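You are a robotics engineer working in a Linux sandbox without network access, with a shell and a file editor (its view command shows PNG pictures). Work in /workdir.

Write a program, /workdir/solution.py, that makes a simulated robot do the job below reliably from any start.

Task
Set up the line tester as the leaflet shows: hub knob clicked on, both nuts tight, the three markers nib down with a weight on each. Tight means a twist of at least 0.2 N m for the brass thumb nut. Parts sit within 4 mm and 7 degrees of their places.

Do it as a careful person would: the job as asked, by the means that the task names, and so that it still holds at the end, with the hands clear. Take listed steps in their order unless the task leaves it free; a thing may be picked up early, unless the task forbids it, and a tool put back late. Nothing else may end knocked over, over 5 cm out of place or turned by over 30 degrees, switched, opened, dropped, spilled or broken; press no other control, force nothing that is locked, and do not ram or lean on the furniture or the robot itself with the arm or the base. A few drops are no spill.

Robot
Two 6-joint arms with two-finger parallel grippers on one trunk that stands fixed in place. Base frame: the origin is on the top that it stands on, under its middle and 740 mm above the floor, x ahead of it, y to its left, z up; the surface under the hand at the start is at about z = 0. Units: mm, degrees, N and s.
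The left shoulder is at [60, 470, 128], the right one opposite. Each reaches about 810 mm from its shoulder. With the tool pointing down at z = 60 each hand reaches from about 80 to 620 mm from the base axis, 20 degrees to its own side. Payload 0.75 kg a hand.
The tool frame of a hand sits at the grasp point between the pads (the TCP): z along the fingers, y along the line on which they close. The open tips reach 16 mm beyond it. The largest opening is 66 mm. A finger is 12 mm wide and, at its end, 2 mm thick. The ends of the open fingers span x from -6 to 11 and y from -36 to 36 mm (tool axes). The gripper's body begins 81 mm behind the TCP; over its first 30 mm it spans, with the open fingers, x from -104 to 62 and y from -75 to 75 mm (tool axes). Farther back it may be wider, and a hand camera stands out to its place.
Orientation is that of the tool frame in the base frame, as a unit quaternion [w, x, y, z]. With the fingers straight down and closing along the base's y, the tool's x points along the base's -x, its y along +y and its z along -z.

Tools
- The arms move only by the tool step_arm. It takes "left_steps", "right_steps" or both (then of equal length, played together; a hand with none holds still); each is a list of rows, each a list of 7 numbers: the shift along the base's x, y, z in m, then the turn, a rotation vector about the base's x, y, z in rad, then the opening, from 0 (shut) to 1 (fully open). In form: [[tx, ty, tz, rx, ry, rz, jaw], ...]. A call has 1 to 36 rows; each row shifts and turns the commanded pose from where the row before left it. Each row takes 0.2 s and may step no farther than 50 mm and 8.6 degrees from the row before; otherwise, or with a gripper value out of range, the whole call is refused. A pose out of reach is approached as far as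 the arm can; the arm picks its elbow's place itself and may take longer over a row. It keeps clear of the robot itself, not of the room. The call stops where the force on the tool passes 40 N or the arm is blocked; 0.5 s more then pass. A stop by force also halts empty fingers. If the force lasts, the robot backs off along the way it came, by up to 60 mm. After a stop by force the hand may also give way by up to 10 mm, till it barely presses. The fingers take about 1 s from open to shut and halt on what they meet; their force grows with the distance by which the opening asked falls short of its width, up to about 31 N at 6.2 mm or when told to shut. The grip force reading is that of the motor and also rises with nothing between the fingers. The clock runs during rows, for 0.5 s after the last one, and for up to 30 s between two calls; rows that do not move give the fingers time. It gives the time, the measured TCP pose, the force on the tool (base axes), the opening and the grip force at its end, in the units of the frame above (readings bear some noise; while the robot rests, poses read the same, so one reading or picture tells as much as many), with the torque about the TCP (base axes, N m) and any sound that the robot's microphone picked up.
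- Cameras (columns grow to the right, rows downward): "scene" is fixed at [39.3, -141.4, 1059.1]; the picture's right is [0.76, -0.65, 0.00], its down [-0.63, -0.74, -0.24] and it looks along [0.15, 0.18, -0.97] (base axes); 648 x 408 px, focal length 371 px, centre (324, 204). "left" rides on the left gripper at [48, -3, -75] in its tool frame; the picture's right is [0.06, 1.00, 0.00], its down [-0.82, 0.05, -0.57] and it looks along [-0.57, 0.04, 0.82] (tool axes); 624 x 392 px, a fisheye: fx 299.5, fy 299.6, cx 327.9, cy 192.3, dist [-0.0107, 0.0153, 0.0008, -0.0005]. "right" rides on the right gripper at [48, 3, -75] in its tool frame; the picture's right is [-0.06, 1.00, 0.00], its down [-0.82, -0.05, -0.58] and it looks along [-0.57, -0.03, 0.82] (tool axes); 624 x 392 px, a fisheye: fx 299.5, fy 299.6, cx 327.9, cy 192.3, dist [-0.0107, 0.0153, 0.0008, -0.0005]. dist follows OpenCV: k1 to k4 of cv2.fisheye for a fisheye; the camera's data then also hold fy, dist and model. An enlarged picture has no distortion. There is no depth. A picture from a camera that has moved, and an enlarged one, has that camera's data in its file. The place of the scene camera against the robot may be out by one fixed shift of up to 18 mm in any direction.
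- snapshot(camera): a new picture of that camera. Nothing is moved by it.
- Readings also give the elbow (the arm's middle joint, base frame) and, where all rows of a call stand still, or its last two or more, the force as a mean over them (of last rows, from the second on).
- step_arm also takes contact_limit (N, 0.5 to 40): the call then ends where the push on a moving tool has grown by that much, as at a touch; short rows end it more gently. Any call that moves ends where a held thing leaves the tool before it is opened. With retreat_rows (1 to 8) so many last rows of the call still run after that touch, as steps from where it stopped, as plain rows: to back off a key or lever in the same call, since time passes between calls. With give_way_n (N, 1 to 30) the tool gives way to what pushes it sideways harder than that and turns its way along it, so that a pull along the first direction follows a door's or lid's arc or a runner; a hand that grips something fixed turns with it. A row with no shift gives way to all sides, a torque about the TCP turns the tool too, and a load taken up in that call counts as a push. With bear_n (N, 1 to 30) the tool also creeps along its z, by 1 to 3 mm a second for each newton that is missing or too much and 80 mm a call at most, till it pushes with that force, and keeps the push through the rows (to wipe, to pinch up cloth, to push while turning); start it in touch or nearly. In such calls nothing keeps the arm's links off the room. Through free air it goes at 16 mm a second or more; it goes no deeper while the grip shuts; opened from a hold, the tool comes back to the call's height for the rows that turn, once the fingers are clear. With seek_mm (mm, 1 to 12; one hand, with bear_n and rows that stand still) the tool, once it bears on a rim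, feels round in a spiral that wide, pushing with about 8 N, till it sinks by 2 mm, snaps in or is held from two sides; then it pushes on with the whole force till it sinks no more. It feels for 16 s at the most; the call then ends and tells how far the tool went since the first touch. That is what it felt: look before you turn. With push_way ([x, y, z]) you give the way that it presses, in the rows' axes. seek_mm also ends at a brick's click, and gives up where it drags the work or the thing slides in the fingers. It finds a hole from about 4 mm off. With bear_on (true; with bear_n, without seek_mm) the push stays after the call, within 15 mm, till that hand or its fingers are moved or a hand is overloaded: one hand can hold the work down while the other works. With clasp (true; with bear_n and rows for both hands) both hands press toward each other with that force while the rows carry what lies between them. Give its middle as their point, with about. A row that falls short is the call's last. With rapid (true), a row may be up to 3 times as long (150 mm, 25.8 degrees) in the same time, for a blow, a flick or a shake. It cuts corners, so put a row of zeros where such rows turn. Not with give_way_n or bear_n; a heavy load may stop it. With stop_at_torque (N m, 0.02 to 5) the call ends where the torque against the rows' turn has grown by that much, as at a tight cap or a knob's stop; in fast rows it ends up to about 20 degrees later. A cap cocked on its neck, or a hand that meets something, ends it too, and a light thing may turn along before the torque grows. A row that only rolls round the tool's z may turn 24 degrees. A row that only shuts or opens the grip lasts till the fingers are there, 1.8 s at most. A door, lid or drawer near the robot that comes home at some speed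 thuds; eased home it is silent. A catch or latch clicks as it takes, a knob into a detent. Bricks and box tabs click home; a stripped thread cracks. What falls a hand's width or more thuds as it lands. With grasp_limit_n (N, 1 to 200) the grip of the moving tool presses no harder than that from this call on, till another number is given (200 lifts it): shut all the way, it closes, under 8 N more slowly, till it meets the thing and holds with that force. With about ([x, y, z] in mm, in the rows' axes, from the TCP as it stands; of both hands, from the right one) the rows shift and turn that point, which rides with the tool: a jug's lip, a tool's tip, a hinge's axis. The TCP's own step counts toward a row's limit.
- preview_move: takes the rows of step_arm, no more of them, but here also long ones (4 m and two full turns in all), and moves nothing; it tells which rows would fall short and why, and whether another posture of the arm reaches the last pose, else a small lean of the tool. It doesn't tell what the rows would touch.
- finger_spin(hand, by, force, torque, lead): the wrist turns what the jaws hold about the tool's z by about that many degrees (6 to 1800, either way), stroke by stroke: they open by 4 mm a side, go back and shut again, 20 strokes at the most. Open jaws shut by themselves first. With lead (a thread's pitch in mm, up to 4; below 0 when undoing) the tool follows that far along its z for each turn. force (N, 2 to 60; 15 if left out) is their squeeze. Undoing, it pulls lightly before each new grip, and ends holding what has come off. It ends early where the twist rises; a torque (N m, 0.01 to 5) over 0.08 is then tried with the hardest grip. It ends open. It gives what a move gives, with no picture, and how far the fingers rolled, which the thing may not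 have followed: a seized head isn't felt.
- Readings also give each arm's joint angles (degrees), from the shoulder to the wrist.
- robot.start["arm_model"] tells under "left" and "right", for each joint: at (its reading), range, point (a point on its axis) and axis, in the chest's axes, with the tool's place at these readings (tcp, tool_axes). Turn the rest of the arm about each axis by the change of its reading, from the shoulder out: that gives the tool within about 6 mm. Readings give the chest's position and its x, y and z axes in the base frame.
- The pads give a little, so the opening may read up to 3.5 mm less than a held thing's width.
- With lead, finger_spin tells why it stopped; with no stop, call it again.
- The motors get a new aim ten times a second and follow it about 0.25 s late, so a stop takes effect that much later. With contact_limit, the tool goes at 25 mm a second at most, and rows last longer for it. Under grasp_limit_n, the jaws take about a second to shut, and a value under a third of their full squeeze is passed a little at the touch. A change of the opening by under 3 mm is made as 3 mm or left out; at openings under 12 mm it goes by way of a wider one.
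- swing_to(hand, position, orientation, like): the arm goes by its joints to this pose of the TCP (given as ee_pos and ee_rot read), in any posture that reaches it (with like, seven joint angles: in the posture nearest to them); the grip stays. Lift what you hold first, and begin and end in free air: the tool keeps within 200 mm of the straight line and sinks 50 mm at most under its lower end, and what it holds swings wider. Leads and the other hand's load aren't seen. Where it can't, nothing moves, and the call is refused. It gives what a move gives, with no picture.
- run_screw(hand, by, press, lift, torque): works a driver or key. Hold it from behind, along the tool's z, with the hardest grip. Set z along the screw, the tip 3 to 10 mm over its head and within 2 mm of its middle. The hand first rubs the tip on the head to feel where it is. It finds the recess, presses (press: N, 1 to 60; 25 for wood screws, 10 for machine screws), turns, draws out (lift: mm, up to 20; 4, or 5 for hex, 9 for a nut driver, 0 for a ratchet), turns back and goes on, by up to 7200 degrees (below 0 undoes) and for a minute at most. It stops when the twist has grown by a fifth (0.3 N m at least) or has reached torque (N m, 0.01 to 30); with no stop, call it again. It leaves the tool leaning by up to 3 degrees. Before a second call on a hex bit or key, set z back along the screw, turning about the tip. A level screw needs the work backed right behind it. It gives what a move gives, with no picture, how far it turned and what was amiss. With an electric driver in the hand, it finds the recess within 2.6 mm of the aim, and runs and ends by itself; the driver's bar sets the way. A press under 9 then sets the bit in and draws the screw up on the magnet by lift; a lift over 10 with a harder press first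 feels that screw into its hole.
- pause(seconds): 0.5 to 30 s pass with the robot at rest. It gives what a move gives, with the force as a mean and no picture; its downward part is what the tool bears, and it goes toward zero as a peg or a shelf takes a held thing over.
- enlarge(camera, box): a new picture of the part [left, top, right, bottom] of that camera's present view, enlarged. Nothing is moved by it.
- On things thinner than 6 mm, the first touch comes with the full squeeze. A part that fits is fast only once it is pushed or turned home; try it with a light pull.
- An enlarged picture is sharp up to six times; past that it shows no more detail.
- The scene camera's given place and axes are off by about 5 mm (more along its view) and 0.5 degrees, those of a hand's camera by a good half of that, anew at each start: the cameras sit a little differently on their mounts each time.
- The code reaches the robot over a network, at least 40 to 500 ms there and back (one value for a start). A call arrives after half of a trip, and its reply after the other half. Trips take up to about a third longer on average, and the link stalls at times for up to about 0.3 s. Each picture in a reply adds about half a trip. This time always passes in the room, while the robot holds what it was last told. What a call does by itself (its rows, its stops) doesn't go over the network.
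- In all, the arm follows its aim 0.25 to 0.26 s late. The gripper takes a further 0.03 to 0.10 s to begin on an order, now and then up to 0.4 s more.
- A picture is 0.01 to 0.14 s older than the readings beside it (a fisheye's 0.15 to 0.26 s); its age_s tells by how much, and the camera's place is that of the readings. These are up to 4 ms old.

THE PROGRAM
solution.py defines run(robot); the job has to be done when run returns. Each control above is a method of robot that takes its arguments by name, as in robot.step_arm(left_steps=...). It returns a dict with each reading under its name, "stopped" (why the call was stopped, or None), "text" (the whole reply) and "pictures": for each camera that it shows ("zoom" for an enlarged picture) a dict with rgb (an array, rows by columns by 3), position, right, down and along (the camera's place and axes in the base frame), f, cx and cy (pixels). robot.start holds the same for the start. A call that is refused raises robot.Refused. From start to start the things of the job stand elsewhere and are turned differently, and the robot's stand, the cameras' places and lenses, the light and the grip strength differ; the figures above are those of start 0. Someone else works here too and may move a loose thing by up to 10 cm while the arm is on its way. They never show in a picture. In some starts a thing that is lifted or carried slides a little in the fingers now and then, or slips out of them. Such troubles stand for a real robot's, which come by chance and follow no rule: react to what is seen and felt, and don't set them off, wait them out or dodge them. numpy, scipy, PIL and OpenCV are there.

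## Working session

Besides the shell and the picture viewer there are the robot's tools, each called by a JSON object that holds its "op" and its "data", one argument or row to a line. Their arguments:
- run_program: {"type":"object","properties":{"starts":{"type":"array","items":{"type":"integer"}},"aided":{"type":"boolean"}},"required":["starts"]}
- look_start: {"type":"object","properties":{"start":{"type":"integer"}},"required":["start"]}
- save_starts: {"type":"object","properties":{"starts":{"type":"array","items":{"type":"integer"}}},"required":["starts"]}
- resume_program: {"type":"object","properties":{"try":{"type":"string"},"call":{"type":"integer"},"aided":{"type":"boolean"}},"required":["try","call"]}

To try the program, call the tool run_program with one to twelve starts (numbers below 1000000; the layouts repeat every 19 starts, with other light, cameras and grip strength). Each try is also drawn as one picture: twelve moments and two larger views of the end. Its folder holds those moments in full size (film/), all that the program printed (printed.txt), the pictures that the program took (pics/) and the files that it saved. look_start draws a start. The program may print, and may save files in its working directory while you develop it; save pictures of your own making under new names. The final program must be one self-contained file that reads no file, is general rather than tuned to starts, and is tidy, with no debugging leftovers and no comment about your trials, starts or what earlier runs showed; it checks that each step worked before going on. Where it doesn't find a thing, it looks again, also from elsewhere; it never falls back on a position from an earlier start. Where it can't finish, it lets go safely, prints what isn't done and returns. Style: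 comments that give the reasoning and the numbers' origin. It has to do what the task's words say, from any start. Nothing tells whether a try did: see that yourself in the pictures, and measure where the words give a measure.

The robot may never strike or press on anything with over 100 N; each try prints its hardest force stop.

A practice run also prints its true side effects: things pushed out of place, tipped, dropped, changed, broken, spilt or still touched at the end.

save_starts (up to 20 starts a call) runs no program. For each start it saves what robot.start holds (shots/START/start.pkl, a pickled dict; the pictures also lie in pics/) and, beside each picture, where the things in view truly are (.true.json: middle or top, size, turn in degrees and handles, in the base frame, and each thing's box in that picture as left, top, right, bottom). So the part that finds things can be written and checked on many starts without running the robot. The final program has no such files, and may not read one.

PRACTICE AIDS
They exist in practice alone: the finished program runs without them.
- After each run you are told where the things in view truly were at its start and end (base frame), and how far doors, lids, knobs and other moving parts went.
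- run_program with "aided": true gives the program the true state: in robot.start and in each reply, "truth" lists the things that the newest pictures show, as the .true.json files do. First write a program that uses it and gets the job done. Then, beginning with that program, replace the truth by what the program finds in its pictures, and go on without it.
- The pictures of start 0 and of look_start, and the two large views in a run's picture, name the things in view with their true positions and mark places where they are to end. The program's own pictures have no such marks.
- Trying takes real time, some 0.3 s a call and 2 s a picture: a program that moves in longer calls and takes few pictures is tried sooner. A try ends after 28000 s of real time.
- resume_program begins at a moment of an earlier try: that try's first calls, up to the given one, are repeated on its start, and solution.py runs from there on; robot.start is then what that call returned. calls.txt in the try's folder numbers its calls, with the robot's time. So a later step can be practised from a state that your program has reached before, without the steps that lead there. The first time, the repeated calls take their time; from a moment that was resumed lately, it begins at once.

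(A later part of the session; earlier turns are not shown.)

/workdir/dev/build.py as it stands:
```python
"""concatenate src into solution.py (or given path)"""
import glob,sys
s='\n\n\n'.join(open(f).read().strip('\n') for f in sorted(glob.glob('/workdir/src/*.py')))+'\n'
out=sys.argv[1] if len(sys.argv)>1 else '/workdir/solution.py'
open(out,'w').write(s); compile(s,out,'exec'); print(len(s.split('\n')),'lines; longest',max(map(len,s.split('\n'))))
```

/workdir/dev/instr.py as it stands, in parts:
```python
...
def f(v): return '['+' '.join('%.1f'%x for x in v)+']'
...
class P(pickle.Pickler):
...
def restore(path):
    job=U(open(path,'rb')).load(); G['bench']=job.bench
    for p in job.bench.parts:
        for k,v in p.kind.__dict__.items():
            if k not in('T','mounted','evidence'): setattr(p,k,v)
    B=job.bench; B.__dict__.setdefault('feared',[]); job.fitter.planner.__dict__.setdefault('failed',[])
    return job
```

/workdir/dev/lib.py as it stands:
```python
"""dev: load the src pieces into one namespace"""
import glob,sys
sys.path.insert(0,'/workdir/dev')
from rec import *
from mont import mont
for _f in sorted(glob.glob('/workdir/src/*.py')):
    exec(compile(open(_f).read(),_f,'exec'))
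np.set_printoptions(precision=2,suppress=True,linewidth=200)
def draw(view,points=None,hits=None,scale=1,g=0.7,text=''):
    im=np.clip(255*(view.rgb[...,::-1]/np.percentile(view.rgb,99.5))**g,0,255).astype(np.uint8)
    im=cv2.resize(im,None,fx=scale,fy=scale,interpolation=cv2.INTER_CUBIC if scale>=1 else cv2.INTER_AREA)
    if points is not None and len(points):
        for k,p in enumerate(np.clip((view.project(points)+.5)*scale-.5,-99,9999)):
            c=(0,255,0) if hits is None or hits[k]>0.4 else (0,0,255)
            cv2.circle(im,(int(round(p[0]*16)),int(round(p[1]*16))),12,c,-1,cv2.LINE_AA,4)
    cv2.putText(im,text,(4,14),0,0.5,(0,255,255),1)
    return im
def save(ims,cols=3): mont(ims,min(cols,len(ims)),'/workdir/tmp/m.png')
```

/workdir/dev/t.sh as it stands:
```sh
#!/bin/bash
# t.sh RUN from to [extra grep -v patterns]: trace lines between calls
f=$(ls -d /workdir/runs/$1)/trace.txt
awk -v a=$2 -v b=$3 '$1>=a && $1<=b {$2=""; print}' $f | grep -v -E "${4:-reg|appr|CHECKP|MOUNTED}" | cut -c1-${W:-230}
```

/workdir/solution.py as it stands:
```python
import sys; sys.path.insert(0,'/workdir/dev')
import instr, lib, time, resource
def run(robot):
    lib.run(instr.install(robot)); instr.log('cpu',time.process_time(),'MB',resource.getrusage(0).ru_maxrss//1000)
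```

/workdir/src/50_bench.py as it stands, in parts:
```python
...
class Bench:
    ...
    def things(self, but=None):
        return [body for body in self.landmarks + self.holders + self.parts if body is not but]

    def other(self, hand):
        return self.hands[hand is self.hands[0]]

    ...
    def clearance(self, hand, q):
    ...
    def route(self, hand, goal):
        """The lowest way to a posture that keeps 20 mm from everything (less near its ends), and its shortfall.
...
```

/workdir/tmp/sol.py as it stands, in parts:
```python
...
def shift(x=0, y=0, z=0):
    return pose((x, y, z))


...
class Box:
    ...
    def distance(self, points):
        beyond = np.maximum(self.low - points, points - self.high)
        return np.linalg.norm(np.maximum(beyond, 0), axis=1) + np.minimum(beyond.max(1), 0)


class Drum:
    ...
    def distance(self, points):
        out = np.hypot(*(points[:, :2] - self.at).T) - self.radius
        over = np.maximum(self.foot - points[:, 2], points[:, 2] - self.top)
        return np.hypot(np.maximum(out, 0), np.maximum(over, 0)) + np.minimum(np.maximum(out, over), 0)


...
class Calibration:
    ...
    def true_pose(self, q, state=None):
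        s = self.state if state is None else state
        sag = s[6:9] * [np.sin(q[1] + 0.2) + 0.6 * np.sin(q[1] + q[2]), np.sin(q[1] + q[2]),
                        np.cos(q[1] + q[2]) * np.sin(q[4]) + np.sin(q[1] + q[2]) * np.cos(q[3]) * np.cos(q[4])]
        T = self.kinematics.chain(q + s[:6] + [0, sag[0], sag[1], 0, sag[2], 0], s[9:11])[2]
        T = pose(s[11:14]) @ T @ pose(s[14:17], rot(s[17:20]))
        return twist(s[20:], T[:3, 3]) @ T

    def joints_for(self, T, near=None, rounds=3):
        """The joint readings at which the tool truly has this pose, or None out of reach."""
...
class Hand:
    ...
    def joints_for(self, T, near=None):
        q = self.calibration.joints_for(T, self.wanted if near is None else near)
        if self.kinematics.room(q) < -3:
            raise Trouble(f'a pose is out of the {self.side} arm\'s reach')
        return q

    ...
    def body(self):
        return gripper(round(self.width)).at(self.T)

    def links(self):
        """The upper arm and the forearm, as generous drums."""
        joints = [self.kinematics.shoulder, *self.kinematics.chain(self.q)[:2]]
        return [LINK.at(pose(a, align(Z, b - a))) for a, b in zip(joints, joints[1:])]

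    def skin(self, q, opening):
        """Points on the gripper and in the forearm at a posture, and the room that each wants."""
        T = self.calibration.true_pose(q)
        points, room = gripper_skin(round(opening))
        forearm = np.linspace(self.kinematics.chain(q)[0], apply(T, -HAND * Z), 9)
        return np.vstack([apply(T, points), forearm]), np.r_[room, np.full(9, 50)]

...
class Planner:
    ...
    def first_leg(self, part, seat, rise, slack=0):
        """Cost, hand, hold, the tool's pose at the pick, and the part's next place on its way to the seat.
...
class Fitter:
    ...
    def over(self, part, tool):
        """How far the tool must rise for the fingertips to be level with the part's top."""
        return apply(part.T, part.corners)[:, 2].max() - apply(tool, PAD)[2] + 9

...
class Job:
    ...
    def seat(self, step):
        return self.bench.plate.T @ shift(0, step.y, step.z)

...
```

{"op": "run_program", "data": {
  "starts": [35,28,20,25],
  "aided": true
}}

```text
start 35: the program ran to its end; ended at 2312 s after 1103 calls; force stops 0; side effects: none; picture: runs/019_start35/film.png
truly, at the start (base frame, mm): bearing ring middle [299.0, -307.0, 13.0], turned 37.0 degrees; black turntable middle [378.0, 312.0, 24.0], turned -178.0 degrees; round test card middle [409.0, -200.0, 40.0], turned -90.0 degrees; spacer sleeve middle [137.0, -103.0, 10.0], turned 88.0 degrees; spacer sleeve middle [255.0, -189.0, 38.0], turned 1.0 degrees; yellow bridge middle [209.0, 70.0, 25.0], turned -90.0 degrees; guide bush middle [320.0, -112.0, 23.0], turned 88.0 degrees; black sample marker middle [268.0, 345.0, 82.0], turned -90.0 degrees; steel weight middle [218.0, 424.0, 20.0], turned 5.0 degrees; guide bush middle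 [230.0, -102.0, 23.0], turned -154.0 degrees; blue sample marker middle [268.0, 285.0, 82.0], turned -90.0 degrees; steel weight middle [211.0, 345.0, 20.0], turned -90.0 degrees; guide bush middle [239.0, -306.0, 23.0], turned 37.0 degrees; red sample marker middle [268.0, 405.0, 82.0], turned -90.0 degrees; steel weight middle [345.0, 466.0, 12.0], turned -178.0 degrees; red hub knob middle [188.0, -305.0, 21.0], turned -172.0 degrees
truly, at the end (base frame, mm): bearing ring middle [359.0, 70.0, 25.0], turned -50.0 degrees; black turntable middle [359.0, 70.0, 44.0], turned 152.0 degrees; round test card middle [360.0, 70.0, 38.0], turned -88.0 degrees; spacer sleeve middle [359.0, 184.0, 50.0], turned 75.0 degrees; spacer sleeve middle [359.0, -44.0, 50.0], turned -147.0 degrees; yellow bridge middle [358.0, 70.0, 85.0], turned -90.0 degrees; guide bush middle [358.0, 105.0, 93.0], turned -29.0 degrees; black sample marker middle [358.0, 143.0, 108.0], turned -117.0 degrees; steel weight middle [359.0, 18.0, 173.0], turned 121.0 degrees; guide bush middle [358.0, 16.0, 93.0], turned -4.0 degrees; blue sample marker middle [359.0, 105.0, 108.0], turned 135.0 degrees; steel weight middle [360.0, 105.0, 173.0], turned -136.0 degrees; guide bush middle [358.0, 144.0, 93.0], turned -125.0 degrees; red sample marker middle [358.0, 17.0, 108.0], turned 73.0 degrees; steel weight middle [357.0, 141.0, 173.0], turned -19.0 degrees; red hub knob middle [359.0, 70.0, 51.0], turned 54.0 degrees
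Trouble: no free way for the right arm.
Trouble: no free way for the right arm.
The line tester is set up.

start 28: the program ran to its end; ended at 2062 s after 934 calls; force stops 0; side effects: none; picture: runs/019_start28/film.png
truly, at the start (base frame, mm): bearing ring middle [338.0, -123.0, 13.0], turned -131.0 degrees; black turntable middle [401.0, 340.0, 24.0], turned -90.0 degrees; round test card middle [409.0, -200.0, 40.0], turned -90.0 degrees; spacer sleeve middle [285.0, -97.0, 38.0], turned -37.0 degrees; spacer sleeve middle [537.0, -61.0, 10.0], turned -79.0 degrees; yellow bridge middle [209.0, 70.0, 25.0], turned -90.0 degrees; guide bush middle [476.0, -118.0, 23.0], turned -56.0 degrees; black sample marker middle [268.0, 345.0, 82.0], turned -90.0 degrees; steel weight middle [231.0, 391.0, 20.0], turned 88.0 degrees; guide bush middle [214.0, -162.0, 23.0], turned -90.0 degrees; blue sample marker middle [268.0, 286.0, 82.0], turned -90.0 degrees; steel weight middle [215.0, 444.0, 20.0], turned 31.0 degrees; guide bush middle [190.0, -307.0, 23.0], turned 50.0 degrees; red sample marker middle [268.0, 405.0, 82.0], turned -90.0 degrees; steel weight middle [231.0, 336.0, 20.0], turned -71.0 degrees; red hub knob middle [412.0, -341.0, 14.0], turned -12.0 degrees
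truly, at the end (base frame, mm): bearing ring middle [358.0, 70.0, 25.0], turned -69.0 degrees; black turntable middle [358.0, 69.0, 44.0], turned -135.0 degrees; round test card middle [358.0, 69.0, 38.0], turned -89.0 degrees; spacer sleeve middle [358.0, -44.0, 50.0], turned 96.0 degrees; yellow bridge middle [358.0, 69.0, 85.0], turned -90.0 degrees; guide bush middle [358.0, 104.0, 93.0], turned -12.0 degrees; black sample marker middle [358.0, 143.0, 108.0], turned 3.0 degrees; steel weight middle [359.0, 16.0, 173.0], turned -152.0 degrees; guide bush middle [358.0, 14.0, 93.0], turned 62.0 degrees; blue sample marker middle [358.0, 104.0, 108.0], turned 44.0 degrees; steel weight middle [359.0, 143.0, 173.0], turned 61.0 degrees; guide bush middle [358.0, 144.0, 93.0], turned -119.0 degrees; red sample marker middle [358.0, 15.0, 108.0], turned 72.0 degrees; steel weight middle [359.0, 104.0, 173.0], turned -131.0 degrees; red hub knob middle [358.0, 69.0, 51.0], turned 25.0 degrees; brass thumb nut middle [358.0, -44.0, 98.0], turned 45.0 degrees
Trouble: the bush is not where it was.
Trouble: the red marker does not sit in its place.
The line tester is set up.

start 20: the program ran to its end; ended at 1720 s after 837 calls; force stops 0; side effects: none; picture: runs/019_start20/film.png
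truly, at the start (base frame, mm): bearing ring middle [320.0, -419.0, 10.0], turned -15.0 degrees; black turntable middle [401.0, 240.0, 24.0], turned -90.0 degrees; round test card middle [409.0, -300.0, 40.0], turned -90.0 degrees; spacer sleeve middle [487.0, -32.0, 38.0], turned -162.0 degrees; spacer sleeve middle [273.0, -235.0, 38.0], turned 14.0 degrees; yellow bridge middle [209.0, -30.0, 25.0], turned -90.0 degrees; guide bush middle [244.0, -323.0, 23.0], turned -161.0 degrees; black sample marker middle [268.0, 245.0, 82.0], turned -90.0 degrees; steel weight middle [396.0, 396.0, 11.0], turned 49.0 degrees; guide bush middle [187.0, -228.0, 23.0], turned -15.0 degrees; blue sample marker middle [268.0, 186.0, 82.0], turned -90.0 degrees; steel weight middle [201.0, 144.0, 20.0], turned -164.0 degrees; guide bush middle [418.0, -397.0, 23.0], turned 171.0 degrees; red sample marker middle [268.0, 305.0, 82.0], turned -90.0 degrees; steel weight middle [213.0, 291.0, 20.0], turned -134.0 degrees; red hub knob middle [227.0, -401.0, 21.0], turned 144.0 degrees
truly, at the end (base frame, mm): bearing ring middle [356.0, -28.0, 25.0], turned -165.0 degrees; black turntable middle [356.0, -28.0, 44.0], turned 90.0 degrees; round test card middle [356.0, -28.0, 38.0], turned -24.0 degrees; spacer sleeve middle [353.0, 86.0, 50.0], turned 140.0 degrees; spacer sleeve middle [358.0, -142.0, 50.0], turned 60.0 degrees; yellow bridge middle [356.0, -28.0, 85.0], turned -89.0 degrees; guide bush middle [357.0, -83.0, 93.0], turned 156.0 degrees; black sample marker middle [354.0, 47.0, 108.0], turned 46.0 degrees; steel weight middle [353.0, 49.0, 173.0], turned 155.0 degrees; guide bush middle [355.0, 6.0, 93.0], turned 92.0 degrees; blue sample marker middle [356.0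, 6.0, 108.0], turned 61.0 degrees; steel weight middle [356.0, 7.0, 173.0], turned 31.0 degrees; guide bush middle [355.0, 46.0, 93.0], turned 127.0 degrees; red sample marker middle [357.0, -82.0, 108.0], turned 1.0 degrees; steel weight middle [357.0, -81.0, 173.0], turned 137.0 degrees; red hub knob middle [356.0, -28.0, 51.0], turned -108.0 degrees
Trouble: the weight is not where it was.
The line tester is set up.

start 25: the program ran to its end; ended at 2134 s after 915 calls; force stops 0; side effects: none; picture: runs/019_start25/film.png
truly, at the start (base frame, mm): bearing ring middle [307.0, -301.0, 13.0], turned -10.0 degrees; black turntable middle [397.0, 398.0, 24.0], turned 81.0 degrees; round test card middle [409.0, -200.0, 40.0], turned -90.0 degrees; spacer sleeve middle [295.0, -120.0, 38.0], turned 89.0 degrees; spacer sleeve middle [532.0, -75.0, 10.0], turned 92.0 degrees; yellow bridge middle [209.0, 70.0, 25.0], turned -90.0 degrees; guide bush middle [553.0, -1.0, 14.0], turned 76.0 degrees; black sample marker middle [268.0, 345.0, 82.0], turned -90.0 degrees; steel weight middle [203.0, 356.0, 20.0], turned 158.0 degrees; guide bush middle [214.0, -162.0, 23.0], turned -90.0 degrees; blue sample marker middle [268.0, 286.0, 82.0], turned -90.0 degrees; steel weight middle [195.0, 296.0, 20.0], turned -25.0 degrees; guide bush middle [217.0, -229.0, 23.0], turned 11.0 degrees; red sample marker middle [268.0, 405.0, 82.0], turned -90.0 degrees; steel weight middle [278.0, 234.0, 20.0], turned 1.0 degrees; red hub knob middle [356.0, -287.0, 21.0], turned 3.0 degrees
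truly, at the end (base frame, mm): black turntable middle [355.0, 71.0, 44.0], turned 38.0 degrees; round test card middle [355.0, 70.0, 38.0], turned -88.0 degrees; spacer sleeve middle [357.0, -43.0, 50.0], turned -57.0 degrees; spacer sleeve middle [352.0, 186.0, 50.0], turned -89.0 degrees; yellow bridge middle [354.0, 71.0, 85.0], turned -89.0 degrees; guide bush middle [354.0, 105.0, 93.0], turned 19.0 degrees; black sample marker middle [354.0, 146.0, 108.0], turned -57.0 degrees; steel weight middle [355.0, 147.0, 173.0], turned 113.0 degrees; guide bush middle [355.0, 15.0, 93.0], turned 74.0 degrees; blue sample marker middle [354.0, 104.0, 108.0], turned 20.0 degrees; steel weight middle [352.0, 15.0, 173.0], turned 170.0 degrees; guide bush middle [353.0, 145.0, 93.0], turned -16.0 degrees; red sample marker middle [354.0, 15.0, 108.0], turned 13.0 degrees; steel weight middle [354.0, 103.0, 173.0], turned -148.0 degrees; red hub knob middle [355.0, 71.0, 51.0], turned -162.0 degrees; brass thumb nut middle [356.0, -43.0, 98.0], turned 90.0 degrees
Trouble: the bush is not where it was.
Trouble: the weight is not where it was.
The line tester is set up.
```

```bash
cd /workdir
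for r in runs/019_*; do echo == $r; grep -E "TROUBLE|LEAN|STRAIGHT|REVIEW|PARTS|cpu|TEXT" $r/trace.txt | grep -v "torque grew" | cut -c1-260; done
```

```text
== runs/019_start20
 113  234  PARTS brid [-150,0,26] t0 e135; turn [42,270,23] t0 e119; card [50,-269,41] t0 e58; bush [59,-366,23] t0 e82; mark [-91,335,81] t1 e75; bush [-115,-293,23] t0 e73; bush [-172,-198,23] t0 e70; weig [-158,174,19] t0 e60; mark [-90,215,81] t1 e57; weig
 225  546     TEXT step_arm heard: snap
 644 2259  TROUBLE the weight is not where it was
 725 2379  PARTS weig [-140,108,19] t0 e55; weig [-146,321,19] t0 e46; weig [37,426,10] t0 e23 | missing []
 815 2580    LEAN True [0.4 0.7 0.7] | [356 -28  85] t0 [353  49 173] t2 [356   7 173] t1 [357 -81 173] t1
 826 2608    LEAN True [0.2 2.0 1.1] | [356 -28  85] t0 [353  49 173] t2 [356   7 173] t1 [357 -81 173] t1
 836 2634    LEAN True [-1.4 2.0 0.2] | [356 -28  85] t0 [353  49 173] t2 [356   7 173] t1 [357 -81 173] t1
 836 2634  REVIEW [True, True, True]
 837 2638  cpu 147.144754815 MB 711
== runs/019_start25
 101  223  PARTS brid [-150,0,25] t0 e182; card [50,-269,40] t0 e91; turn [38,327,24] t0 e86; bush [-144,-231,23] t0 e81; bush [-142,-298,23] t0 e73; mark [-91,215,82] t1 e71; knob [-3,-355,20] t0 e59; bush [193,-71,14] t180 e59; slee [-63,-189,38] t0 e56; mar
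 212  584     TEXT step_arm heard: snap
 546 2192  TROUBLE the bush is not where it was
 628 2336  PARTS bush [-77,-250,23] t0 e88; mark [-91,275,81] t1 e63; mark [-91,215,81] t1 e61; weig [-81,164,19] t0 e56; mark [-90,334,81] t1 e44; weig [-156,286,19] t0 e29; weig [-164,226,19] t0 e23 | missing []
 729 2675  TROUBLE the weight is not where it was
 810 2818  PARTS weig [-81,164,19] t0 e51; weig [-156,286,19] t0 e33; weig [-164,226,19] t0 e24 | missing []
 895 3095    LEAN True [0.5 -2.1 0.3] | [354  71  85] t0 [355 147 173] t2 [352  15 173] t1 [354 103 173] t1
 904 3116    LEAN True [-2.2 0.1 0.7] | [354  71  85] t0 [355 147 173] t2 [352  15 173] t1 [354 103 173] t1
 914 3140    LEAN True [1.5 1.2 0.4] | [354  71  85] t0 [355 147 173] t2 [352  15 173] t1 [354 103 173] t1
 914 3140  REVIEW [True, True, True]
 915 3145  cpu 196.92547704 MB 714
== runs/019_start28
 111  237  PARTS brid [-150,0,26] t0 e191; turn [42,270,24] t0 e113; card [50,-270,41] t0 e69; bush [-145,-232,23] t0 e79; bush [117,-188,23] t0 e69; mark [-91,275,82] t1 e68; mark [-91,215,82] t1 e68; nut [-86,411,8] t180 e56; nut [-118,-288,17] t0 e55; ring 
 242  660     TEXT step_arm heard: snap
 600 2440  TROUBLE the bush is not where it was
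 680 2544  PARTS bush [-134,-182,23] t0 e92; mark [-91,215,82] t1 e79; mark [-91,275,82] t1 e70; bush [-169,-377,23] t0 e47; weig [-128,265,19] t0 e37; mark [-92,334,84] t1 e35; weig [-128,320,19] t0 e34; weig [-144,373,19] t0 e31 | missing []
 788 2911  TROUBLE the red marker does not sit in its place
 801 2937    LEAN True [-1.0 -1.1 -0.8] | [358  69  85] t0
 914 3295    LEAN True [0.8 0.4 0.8] | [358  69  85] t0 [359  16 173] t1 [359 143 173] t1 [359 104 173] t1
 923 3314    LEAN True [1.6 0.8 0.4] | [358  69  85] t0 [359  16 173] t1 [359 143 173] t1 [359 104 173] t1
 933 3335    LEAN True [1.3 -1.2 0.7] | [358  69  85] t0 [359  16 173] t1 [359 143 173] t1 [359 104 173] t1
 933 3335  REVIEW [True, True, True]
 934 3340  cpu 221.520549523 MB 711
== runs/019_start35
 133  291  PARTS brid [-150,0,25] t0 e129; turn [19,242,23] t0 e105; card [50,-270,40] t0 e94; bush [-39,-182,23] t0 e113; bush [-129,-172,23] t0 e91; mark [-91,335,82] t1 e83; mark [-91,215,82] t1 e52; ring [-60,-376,13] t1 e52; slee [-104,-258,38] t0 e51; we
 255  662     TEXT step_arm heard: snap
 284  746  TROUBLE no free way for the right arm
 398  962  PARTS brid [-149,0,26] t0 e258; bush [-129,-172,23] t0 e105; bush [-39,-182,23] t0 e94; mark [-90,215,83] t1 e82; nut [-112,172,17] t0 e68; bush [-120,-376,23] t0 e59; mark [-91,275,82] t1 e49; weig [-148,274,19] t0 e46; weig [-141,353,19] t0 e42; m
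 409  988  TROUBLE no free way for the right arm
 545 1289  PARTS brid [-149,0,26] t0 e259; bush [-129,-172,23] t0 e101; bush [-39,-182,23] t0 e87; nut [-112,172,17] t0 e68; mark [-91,334,82] t0 e49; mark [-90,275,82] t1 e43; weig [-141,353,19] t0 e43; bush [-120,-375,23] t0 e42; weig [-148,275,19] t0 e37; n
1039 3161    LEAN True [-3.4 0.6 1.5] | [358  70  85] t0 [358  18 173] t2 [354 105 173] t2 [357 141 173] t2
1048 3179    LEAN True [0.9 1.9 0.8] | [358  70  85] t0 [358  18 173] t2 [354 105 173] t2 [357 141 173] t2
1058 3199    LEAN True [-0.2 -2.3 1.1] | [358  70  85] t0 [358  18 173] t2 [354 105 173] t2 [357 141 173] t2
1058 3199  REVIEW [False, True, True]
1069 3289    STRAIGHTEN [-3.4 0.6 0.0] went [5.7 -0.1 4.4]
1083 3315    LEAN True [1.8 0.6 1.2] | [358  70  85] t0 [359  18 173] t2 [360 105 173] t1 [357 141 173] t2
1092 3333    LEAN True [0.8 1.9 0.7] | [358  70  85] t0 [359  18 173] t2 [360 105 173] t1 [357 141 173] t2
1102 3354    LEAN True [-0.8 -2.5 1.1] | [358  70  85] t0 [359  18 173] t2 [360 105 173] t1 [357 141 173] t2
1102 3354  REVIEW [True, True, True]
1103 3358  cpu 255.29192274 MB 778
```

View /workdir/runs/019_start35/film.png

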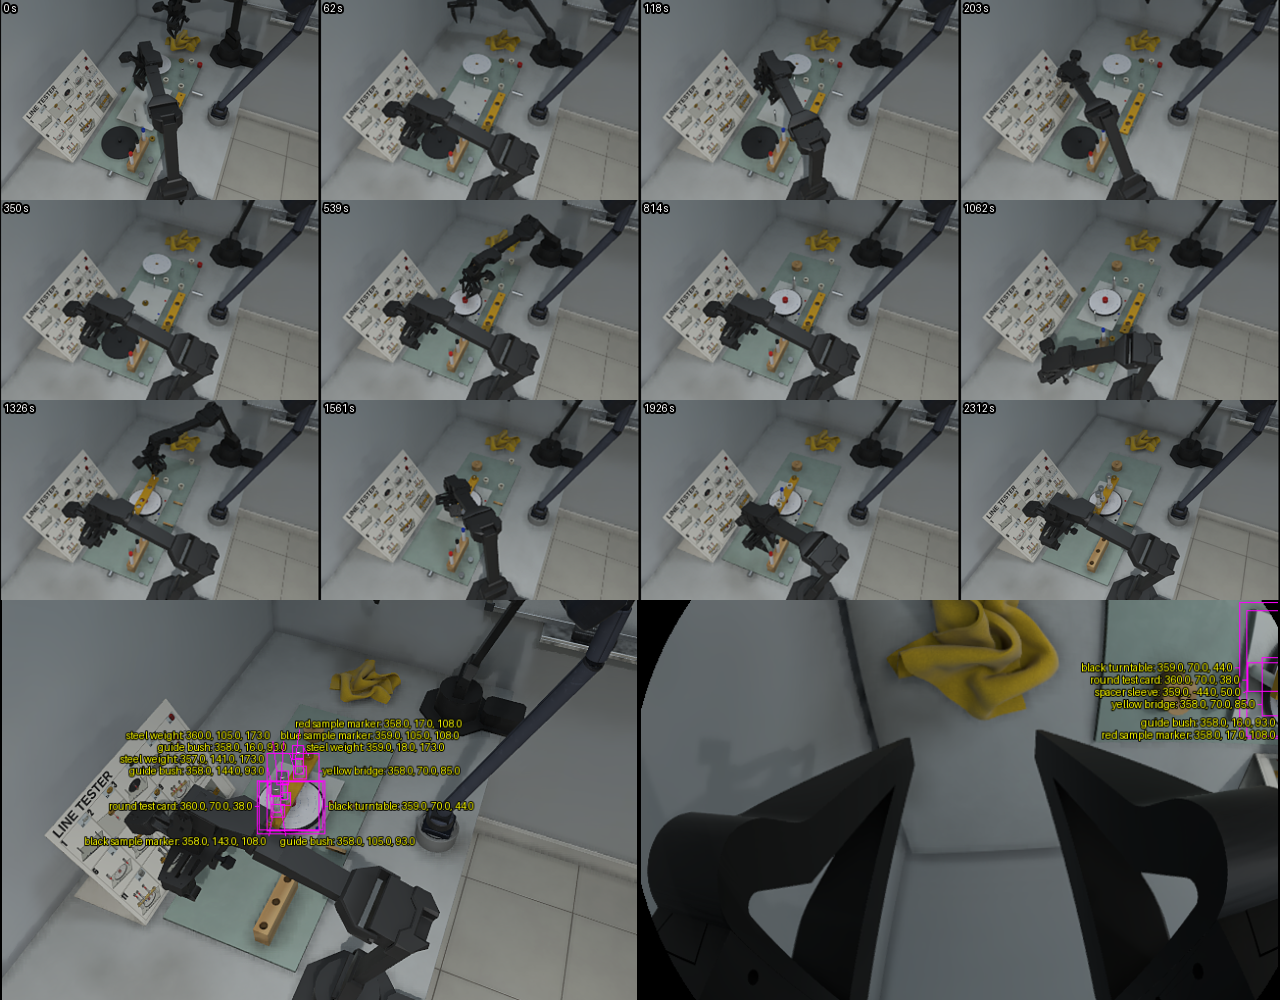

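```bash
cd /workdir; dev/t.sh 019_start35 274 290 | tail -22; echo ...; dev/t.sh 019_start35 398 415 | tail -n +2|head -20; echo ...; dev/t.sh 019_start35 545 570 | tail -n +2 | grep -v -E "glide|jaw"; echo; dev/t.sh 019_start28 772 790 | tail -12; echo; dev/t.sh 019_start25 722 730 xxx| tail -8
```

```text
278  glide [-0.4 0.5 -0.0 0.2 0.2 0.2] F [8.8 11.9 2.2]
279  glide [0.1 0.5 1.7 0.2 -0.0 0.0] F [2.5 2.5 3.1]
280  glide [-0.1 -0.1 3.2 0.3 -0.2 0.2] F [0.5 -0.6 3.8]
280  lower True [0.1 0.3 0.2] calls 3
280  put tool tilt 10 q [ 53 28 77 7 65 140]
281  jaw 30 30.0 0.0
282  glide [-1.4 -1.8 -2.1 -0.1 0.1 0.1] F [1.9 0.8 -5.5]
283  measure 0.88/75 moved [0.4 -0.9 0.1] sleeve rig[0.4 -115.1 50.3] t0.3 (err[-0.6 -0.1 0.3] true t0)
284  plate 0.91/151 [0.2 -0.2 -0.1]
284  STEP 6 sleeve
284  leg sleeve cost 10.7 right alpha 60 tool tilt 30 seat
284  route right 73 short 1.1
284  TROUBLE no free way for the right arm
284  RECOVER
285  glide [-0.5 -0.6 -1.3 -0.2 0.1 0.1] F [0.5 -0.6 -5.5]
288  plate 0.93/152 [0.2 -0.3 -0.1]
...
398  PARTS brid [-149,0,26] t0 e258; bush [-129,-172,23] t0 e105; bush [-39,-182,23] t0 e94; mark [-90,215,83] t1 e82; nut [-112,172,17] t0 e68; bush [-120,-376,23] t0 e59; mark [-91,275,82] t1 e49; weig [-148,274,19] t0 e46; weig
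398  STEP 6 sleeve
398  leg sleeve cost 10.8 right alpha 60 tool tilt 30 seat
399  route right 45 short 0.6
403  measure 0.72/85 moved [2.0 -0.5 -0.7] sleeve rig[-220.1 -173.9 9.2] t90.1 (err[1.9 -0.9 -0.8] true t90)
405  glide [1.1 0.2 1.7 0.1 -0.2 -0.3] F [0.2 2.2 4.1]
406  jaw 0 18.5 32.6
407  glide [0.5 -1.3 -0.4 -0.3 0.1 -0.1] F [0.2 0.6 -6.1]
408  hold 0.86/66 w 18.5 moved [0.4 -0.1 -0.2] [-0.2 0.7 0.3] sleeve rig[-219.9 -175.1 42.9] t90.8 (err[2.1 -1.1 -0.1] true t90)
409  plate 0.93/153 [0.1 -0.5 -0.1]
409  route right 71 short 1.1
409  TROUBLE no free way for the right arm
409  RECOVER
410  glide [0.0 -1.2 0.3 -0.3 0.1 -0.2] F [0.4 -1.7 -5.3]
410  route right 59 short 0.9
414  hold 0.95/67 w 18.5 moved [0.5 -0.1 -0.9] [-0.0 -1.6 0.1] sleeve rig[-228.4 -191.0 31.8] t88.3 (err[1.6 -0.0 -0.2] true t89)
...
545  PARTS brid [-149,0,26] t0 e259; bush [-129,-172,23] t0 e101; bush [-39,-182,23] t0 e87; nut [-112,172,17] t0 e68; mark [-91,334,82] t0 e49; mark [-90,275,82] t1 e43; weig [-141,353,19] t0 e43; bush [-120,-375,23] t0 e42; weig
545  STEP 6 sleeve
545  leg sleeve cost 9.9 left alpha 60 tool tilt 30 seat
549  measure 0.76/119 moved [-1.6 -2.2 2.2] sleeve rig[-231.0 -194.1 12.1] t90.8 (err[-0.0 -2.1 2.1] true t90)
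555  hold 0.85/123 w 18.5 moved [-0.5 0.1 -1.7] [0.2 0.7 0.4] sleeve rig[-233.6 -192.4 39.3] t88.9 (err[-0.6 -1.4 3.3] true t89)
556  plate 0.91/336 [0.1 -1.4 -0.1] MOVED
560  hold 0.83/122 w 18.5 moved [0.2 -0.1 -0.3] [0.0 0.0 0.1] sleeve rig[13.9 137.8 159.5] t0.2 (err[-0.1 -2.2 1.5] true t0)
566  lower True [0.4 -1.0 2.2] calls 3
566  put tool tilt 59 q [-18 27 105 -62 78 -48]
569  measure 0.72/92 moved [-0.7 -0.8 -2.4] sleeve rig[0.2 111.0 49.8] t0.3 (err[0.2 -3.0 -0.2] true t0)
570  plate 0.92/166 [0.1 -0.6 -0.1] MOVED
570  STEP 7 bridge
570  leg bridge cost 5.5 left alpha 0 tool tilt 0 seat

782  glide [-0.5 -0.6 0.8 -0.1 -0.0 0.0] F [8.6 -15.0 5.2]
783  glide [-0.2 -0.4 1.2 -0.1 -0.0 0.0] F [7.6 -13.8 3.8]
784  glide [0.7 1.0 6.1 -0.5 -0.1 0.3] F [0.5 -1.5 3.6]
784  lower True [1.0 -0.1 3.2] calls 3
784  put tool tilt 22 q [-61 23 71 11 68 145]
785  jaw 26 25.6 0.0
786  glide [0.0 1.6 4.4 -0.2 -0.0 0.1] F [-5.1 9.8 -5.2]
787  measure 0.69/60 moved [-0.6 0.3 2.5] red marker rig[-1.7 -55.5 113.1] t1.1 (err[-0.7 -0.5 5.1] true t179)
788  plate 0.92/107 [-1.2 -2.0 -0.2]
788  TROUBLE the red marker does not sit in its place
788  RECOVER
789  glide [-0.3 2.3 2.9 -0.1 0.1 0.3] F [-6.8 12.6 -7.0]

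725  STEP 16 weight
725  leg weight cost 6.1 left alpha 0 tool tilt 0 seat
725  route left 42 short 0.1
728  reg None [0.0 0.0 0.0] [0.0 0.0 0.0]
729  measure 0.39/138 moved [0.0 0.0 0.0] weight rig[-81.2 163.7 19.3] t0.4 (err[-0.2 -0.3 -0.7] true t0)
729  TROUBLE the weight is not where it was
729  RECOVER
730  glide [-1.2 2.6 -0.4 0.1 -0.0 -0.3] F [0.8 -0.4 -5.7]
```

```bash
cd /workdir; cat > dev/twists.py <<'EOF'
import sys,re
for d in sys.argv[1:]:
    out=[];cur=None
    for l in open(d+'/trace.txt'):
        if 'STEP' in l: cur=[] if 'nut' in l else None; out+= [cur] if cur is not None else []
        m=re.search(r'roll (-?\d+) (\w+) twist (\S+)',l)
        if m and cur is not None:
            t=int(m[1])
            if 0<t<=3: cur.append(m[3][1:] if m[3][0]=='0' else m[3])
            elif t>3: cur.append('.' if m[2]=='True' else '|')
    print(d[5:],' ## '.join(' '.join(c).replace('. .','..').replace('. .','..') for c in out))
EOF
dev/py dev/twists.py runs/019_*
```

```text
019_start20 ....... | .26 .28 .30 ## ....... | .21 .23 .28 .29 .31
019_start25 ....... | .21 .29 .27 .34 ## ....... | .30
019_start28 ....... | .11 .17 .22 .23 .27 .26 .29 .31 ## ....... | .25 .20 .19 .15 .14 .10 .13 .11 .24 .26 .29 .33
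019_start35 ....... | .17 .28 .27 .32 ## ....... | .26 .30
```

```bash
cd /workdir; cat dev/fits.py dev/crop.py; for r in runs/019_*; do grep -E " (measure|hold) " $r/trace.txt | awk -v r=${r#runs/} '{split($4,a,"/"); if (a[1]<0.56) {n=""; for(i=5;i<=NF;i++) if ($i ~ /^rig/) n=$(i-1); printf "%s:%s %s %s %s; ", r,$1,$3,$4,n}}'; echo; done
```

```text
"""fits.py RUNDIR cols scale call... : pictures (with logged fits) -> tmp/m.png"""
import sys; sys.path.insert(0,'/workdir/dev')
from lib import *
import os; os.system('rm -f /workdir/tmp/m.png'); d=sys.argv[1]; d=d if '/' in d else glob.glob('/workdir/runs/'+d+'*')[0]
L=load(d,False); calls=[e for e in L if e[0]!='note']; fits={e[2][0]:e[2] for e in L if e[0]=='note' and e[1]=='fit'}; ims=[]
for c in map(int,sys.argv[4:]):
    while not calls[c][2]['pictures']: c-=1
    v=View(dec(list(calls[c][2]['pictures'].values())[0])); p=h=None
    if c in fits and len(fits[c][2]):
        _,v.T,p,t,tag=fits[c][:5]; h=Fit([(v,p,t)],any_way(.001,.0001),v.eye,.8).hits
    ims.append(draw(v,p,h,scale=float(sys.argv[3]),text=str(c)))
save(ims,int(sys.argv[2]))
"""crop.py RUN frac scale call... : centre crops -> tmp/m.png"""
import sys; sys.path.insert(0,'/workdir/dev')
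from lib import *
d=glob.glob('/workdir/runs/'+sys.argv[1])[0]; calls=[e for e in load(d,False) if e[0]!='note']; ims=[]
for c in map(int,sys.argv[4:]):
    while not calls[c][2]['pictures']: c-=1
    v=View(dec(list(calls[c][2]['pictures'].values())[0])); h,w=v.rgb.shape[:2]; a=int(h*(1-float(sys.argv[2]))/2); b=int(w*(1-float(sys.argv[2]))/2); v.rgb=v.rgb[a:h-a,b:w-b]
    ims.append(draw(v,scale=float(sys.argv[3]),text=str(c)))
save(ims,4 if len(ims)!=6 else 3)
019_start20:644 measure 0.05/124 weight; 
019_start25:485 hold 0.15/249 bush; 019_start25:546 measure 0.02/181 bush; 019_start25:667 hold 0.16/140 marker; 019_start25:729 measure 0.39/138 weight; 019_start25:835 measure 0.53/139 weight; 019_start25:865 measure 0.46/136 weight; 019_start25:884 measure 0.50/136 weight; 
019_start28:256 hold 0.26/117 sleeve; 019_start28:600 measure 0.03/161 bush; 
019_start35:980 measure 0.55/137 weight; 
```

```bash
cd /workdir; dev/py dev/fits.py 019_start25 3 0.66 728 729 865 485 667 884; dev/t.sh 019_start25 480 492; dev/t.sh 019_start25 664 675 "reg|appr|glide|jaw"; dev/t.sh 019_start28 253 263 "reg|appr|glide|jaw"
```

```text
480  glide [-1.5 -1.5 -10.5 -0.5 0.8 -0.2] F [3.6 2.9 -6.1]
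481  hold 0.71/206 w 28.9 moved [-0.8 -0.0 -0.1] [-0.1 1.0 0.1] bush rig[192.4 -71.8 40.5] t178.2 (err[-0.6 0.2 1.5] true t179)
485  hold 0.15/249 w 28.7 moved [-0.3 -0.1 0.5] [-0.1 0.4 0.1] bush rig[-90.5 -149.6 43.3] t89.8 (err[0.5 0.4 -0.7] true t91)
487  glide [1.4 -1.3 2.8 -0.4 -0.3 -0.1] F [-0.6 1.1 8.0]
487  put tool tilt 39 q [ 72 35 85 -31 83 -48]
488  jaw 40 39.8 0.1
489  glide [-0.5 -4.5 -4.1 -0.9 -0.0 -0.1] F [0.2 0.7 -5.7]
490  measure 0.72/187 moved [0.7 1.4 -0.3] bush rig[-69.9 -167.9 23.0] t88.8 (err[1.1 1.1 -1.0] true t90)
490  leg bush cost 8.7 right alpha 60 tool tilt 29 seat
664  plate 0.93/236 [-4.8 1.1 0.8]
667  hold 0.16/140 w 14.6 moved [0.0 -0.1 -0.1] [0.3 -0.7 0.1] blue marker rig[-3.9 36.9 195.3] t0.7 (err[0.1 0.9 0.3] true t180)
668  measure 0.81/132 moved [0.3 -0.5 0.4] bush rig[-4.9 34.6 93.4] t0.2 (err[0.1 -0.4 0.4] true t0)
256  hold 0.26/117 w 18.7 moved [-0.2 -0.2 -0.8] [-0.7 0.2 -0.1] sleeve rig[-74.1 -168.2 70.1] t1.2 (err[-0.1 0.8 0.1] true t1)
257  plate 0.93/152 [-0.0 -0.1 0.1]
260  hold 0.66/108 w 18.7 moved [-0.7 0.1 1.0] [0.2 0.3 0.0] sleeve rig[-25.0 -119.8 152.3] t0.6 (err[-1.0 0.2 -1.7] true t1)
```

View /workdir/tmp/m.png

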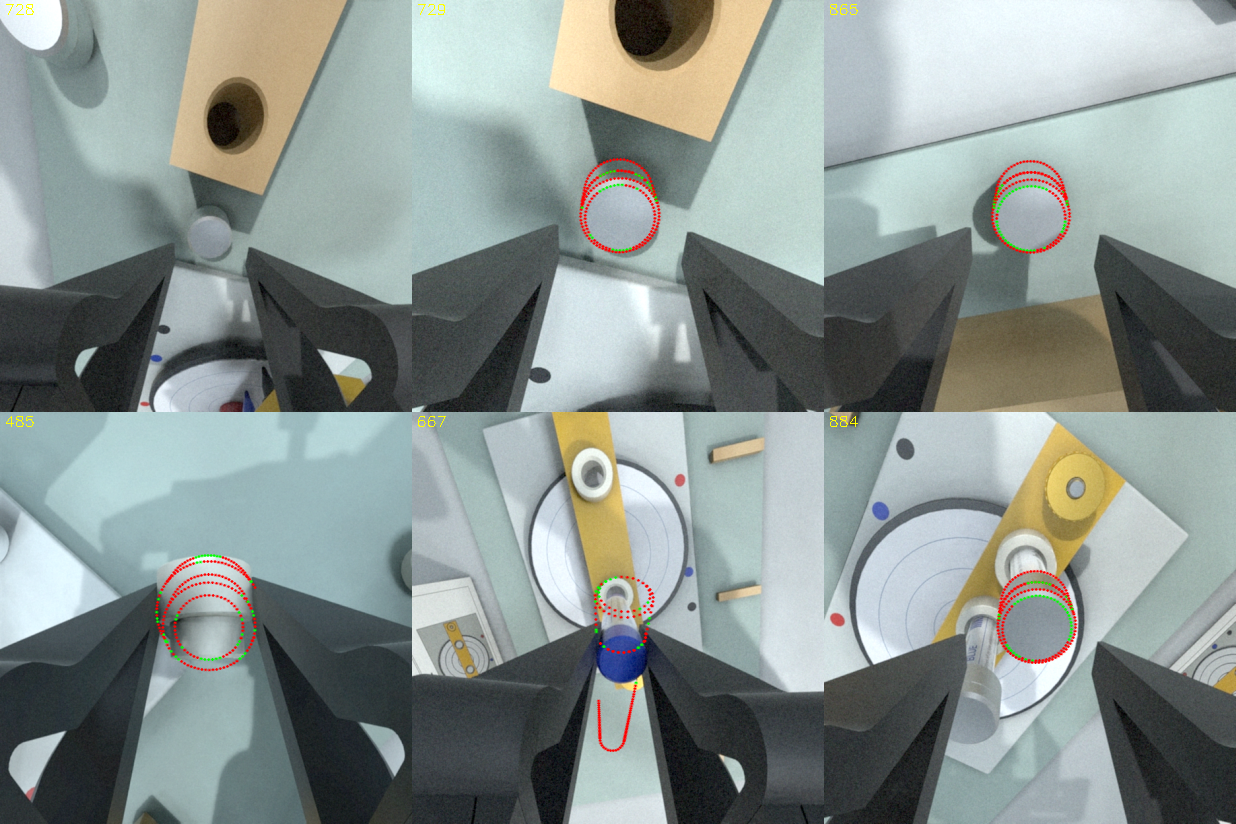

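```bash
cd /workdir; cat > tmp/a.py <<'EOF'
from instr import *
job=restore('runs/019_start35/ck_5.pkl'); B=job.bench; P=job.fitter.planner; F=job.fitter
st=job.steps[5]; part=[p for p in B.parts if p.kind is SLEEVE and not p.mounted][0]; seat=job.seat(st)
c,h,hold,tool,place=P.first_leg(part,seat,st.depth+20)
h.jaw=30; goal=h.joints_for(shift(z=F.over(part,tool)+20)@tool,h.REST)
print(part.centre,np.round(h.wanted/DEG),np.round(goal/DEG),B.clearance(h,goal))
way,short=B.route(h,goal); print(short)
for q in way[::3]:
    pts,room=h.skin(q,30); o=B.other(h); obs=B.things()+B.feared+B.furniture+[o.body(),*o.links()]
    g=[(b.distance(pts)-room) for b in obs]; i=np.argmin([x.min() for x in g])
    print(np.round(q/DEG).astype(int),f(h.calibration.true_pose(q)[:3,3]),'%.0f'%g[i].min(),i-len(obs),g[i].argmin()-len(pts),f(pts[g[i].argmin()]))
EOF
dev/py tmp/a.py
```

```text
[142.63 -91.22   9.86] [ 53.  27.  74.   6.  69. 141.] [ 98.  14. 112. -33.  62. -63.] 4.82307028045129
1.0999250000797678
[ 53  27  73   6  70 141] [365.4 -35.3 120.2] 11 -31 -565 [350.4 -30.0 108.9]
[ 53  27  63   6  81 142] [366.2 -34.2 178.3] 55 -31 -581 [351.2 -32.8 162.7]
[ 53  26  59   6  85 142] [364.8 -36.4 200.1] 76 -31 -581 [349.8 -35.1 184.4]
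[ 53  25  60   6  86 138] [361.1 -42.4 206.7] 83 -31 -580 [376.3 -40.0 191.3]
[ 53  22  62   5  87 127] [353.1 -55.5 220.1] 97 -31 -580 [368.1 -50.6 205.2]
[ 53  17  66   5  88 113] [340.9 -75.3 238.2] 119 -31 -570 [351.3 -57.5 225.2]
[53 11 70  4 90 95] [325.1 -100.7 258.0] 147 -31 -574 [333.9 -84.1 244.6]
[53  5 75  3 92 75] [306.7 -130.0 276.8] 179 -31 -578 [314.7 -113.4 263.1]
[53 -1 79  2 94 55] [287.3 -160.7 292.3] 209 -5 -9 [92.7 -426.9 429.0]
[53 -7 84  2 96 36] [268.8 -189.9 303.5] 213 -5 -9 [73.9 -451.6 433.0]
[ 53 -12  87   1  98  20] [252.8 -214.9 310.4] 213 -6 -248 [192.5 -167.7 391.4]
[ 53 -16  90   0  99   8] [241.0 -233.4 314.1] 213 -5 -9 [46.1 -488.3 433.0]
[ 53 -18  92   0 100   1] [234.3 -243.8 315.6] 212 -5 -9 [39.5 -497.0 432.0]
[ 53 -18  92   0 100   0] [232.9 -245.2 315.4] 212 -5 -9 [38.6 -498.5 431.8]
[ 56 -17  92  -2  99  -5] [231.7 -236.0 308.5] 208 -6 -292 [170.7 -182.9 414.1]
[ 61 -14  93  -5  97 -14] [227.3 -216.5 294.4] 188 -6 -292 [150.3 -173.7 394.1]
[ 68 -11  94 -10  95 -27] [216.7 -189.3 275.1] 141 -6 -183 [165.7 -78.0 401.2]
[ 77  -7  94 -16  92 -41] [198.4 -158.9 253.4] 76 -6 -183 [98.7 -63.9 362.7]
[ 85  -3  95 -21  89 -55] [173.8 -130.5 232.6] 30 -6 -191 [54.7 -47.0 329.1]
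[ 92   1  96 -25  86 -67] [148.2 -108.5 215.3] 4 -6 -195 [6.3 -45.2 297.6]
[ 96   3  96 -28  85 -75] [128.7 -95.2 204.0] 10 -6 -1 [30.8 -89.6 378.0]
[ 98   4  97 -29  84 -77] [121.4 -90.8 200.1] 5 -6 -1 [20.3 -87.9 372.2]
[ 98   6 100 -30  79 -74] [122.1 -84.7 163.7] -1 -6 -1 [19.4 -82.0 334.9]
[ 98  12 108 -32  67 -67] [121.9 -84.5 90.9] -1 -6 -1 [19.2 -82.0 262.1]
[ 98  14 112 -33  62 -63] [120.9 -90.6 55.2] 5 -6 -1 [19.9 -87.6 227.4]
```

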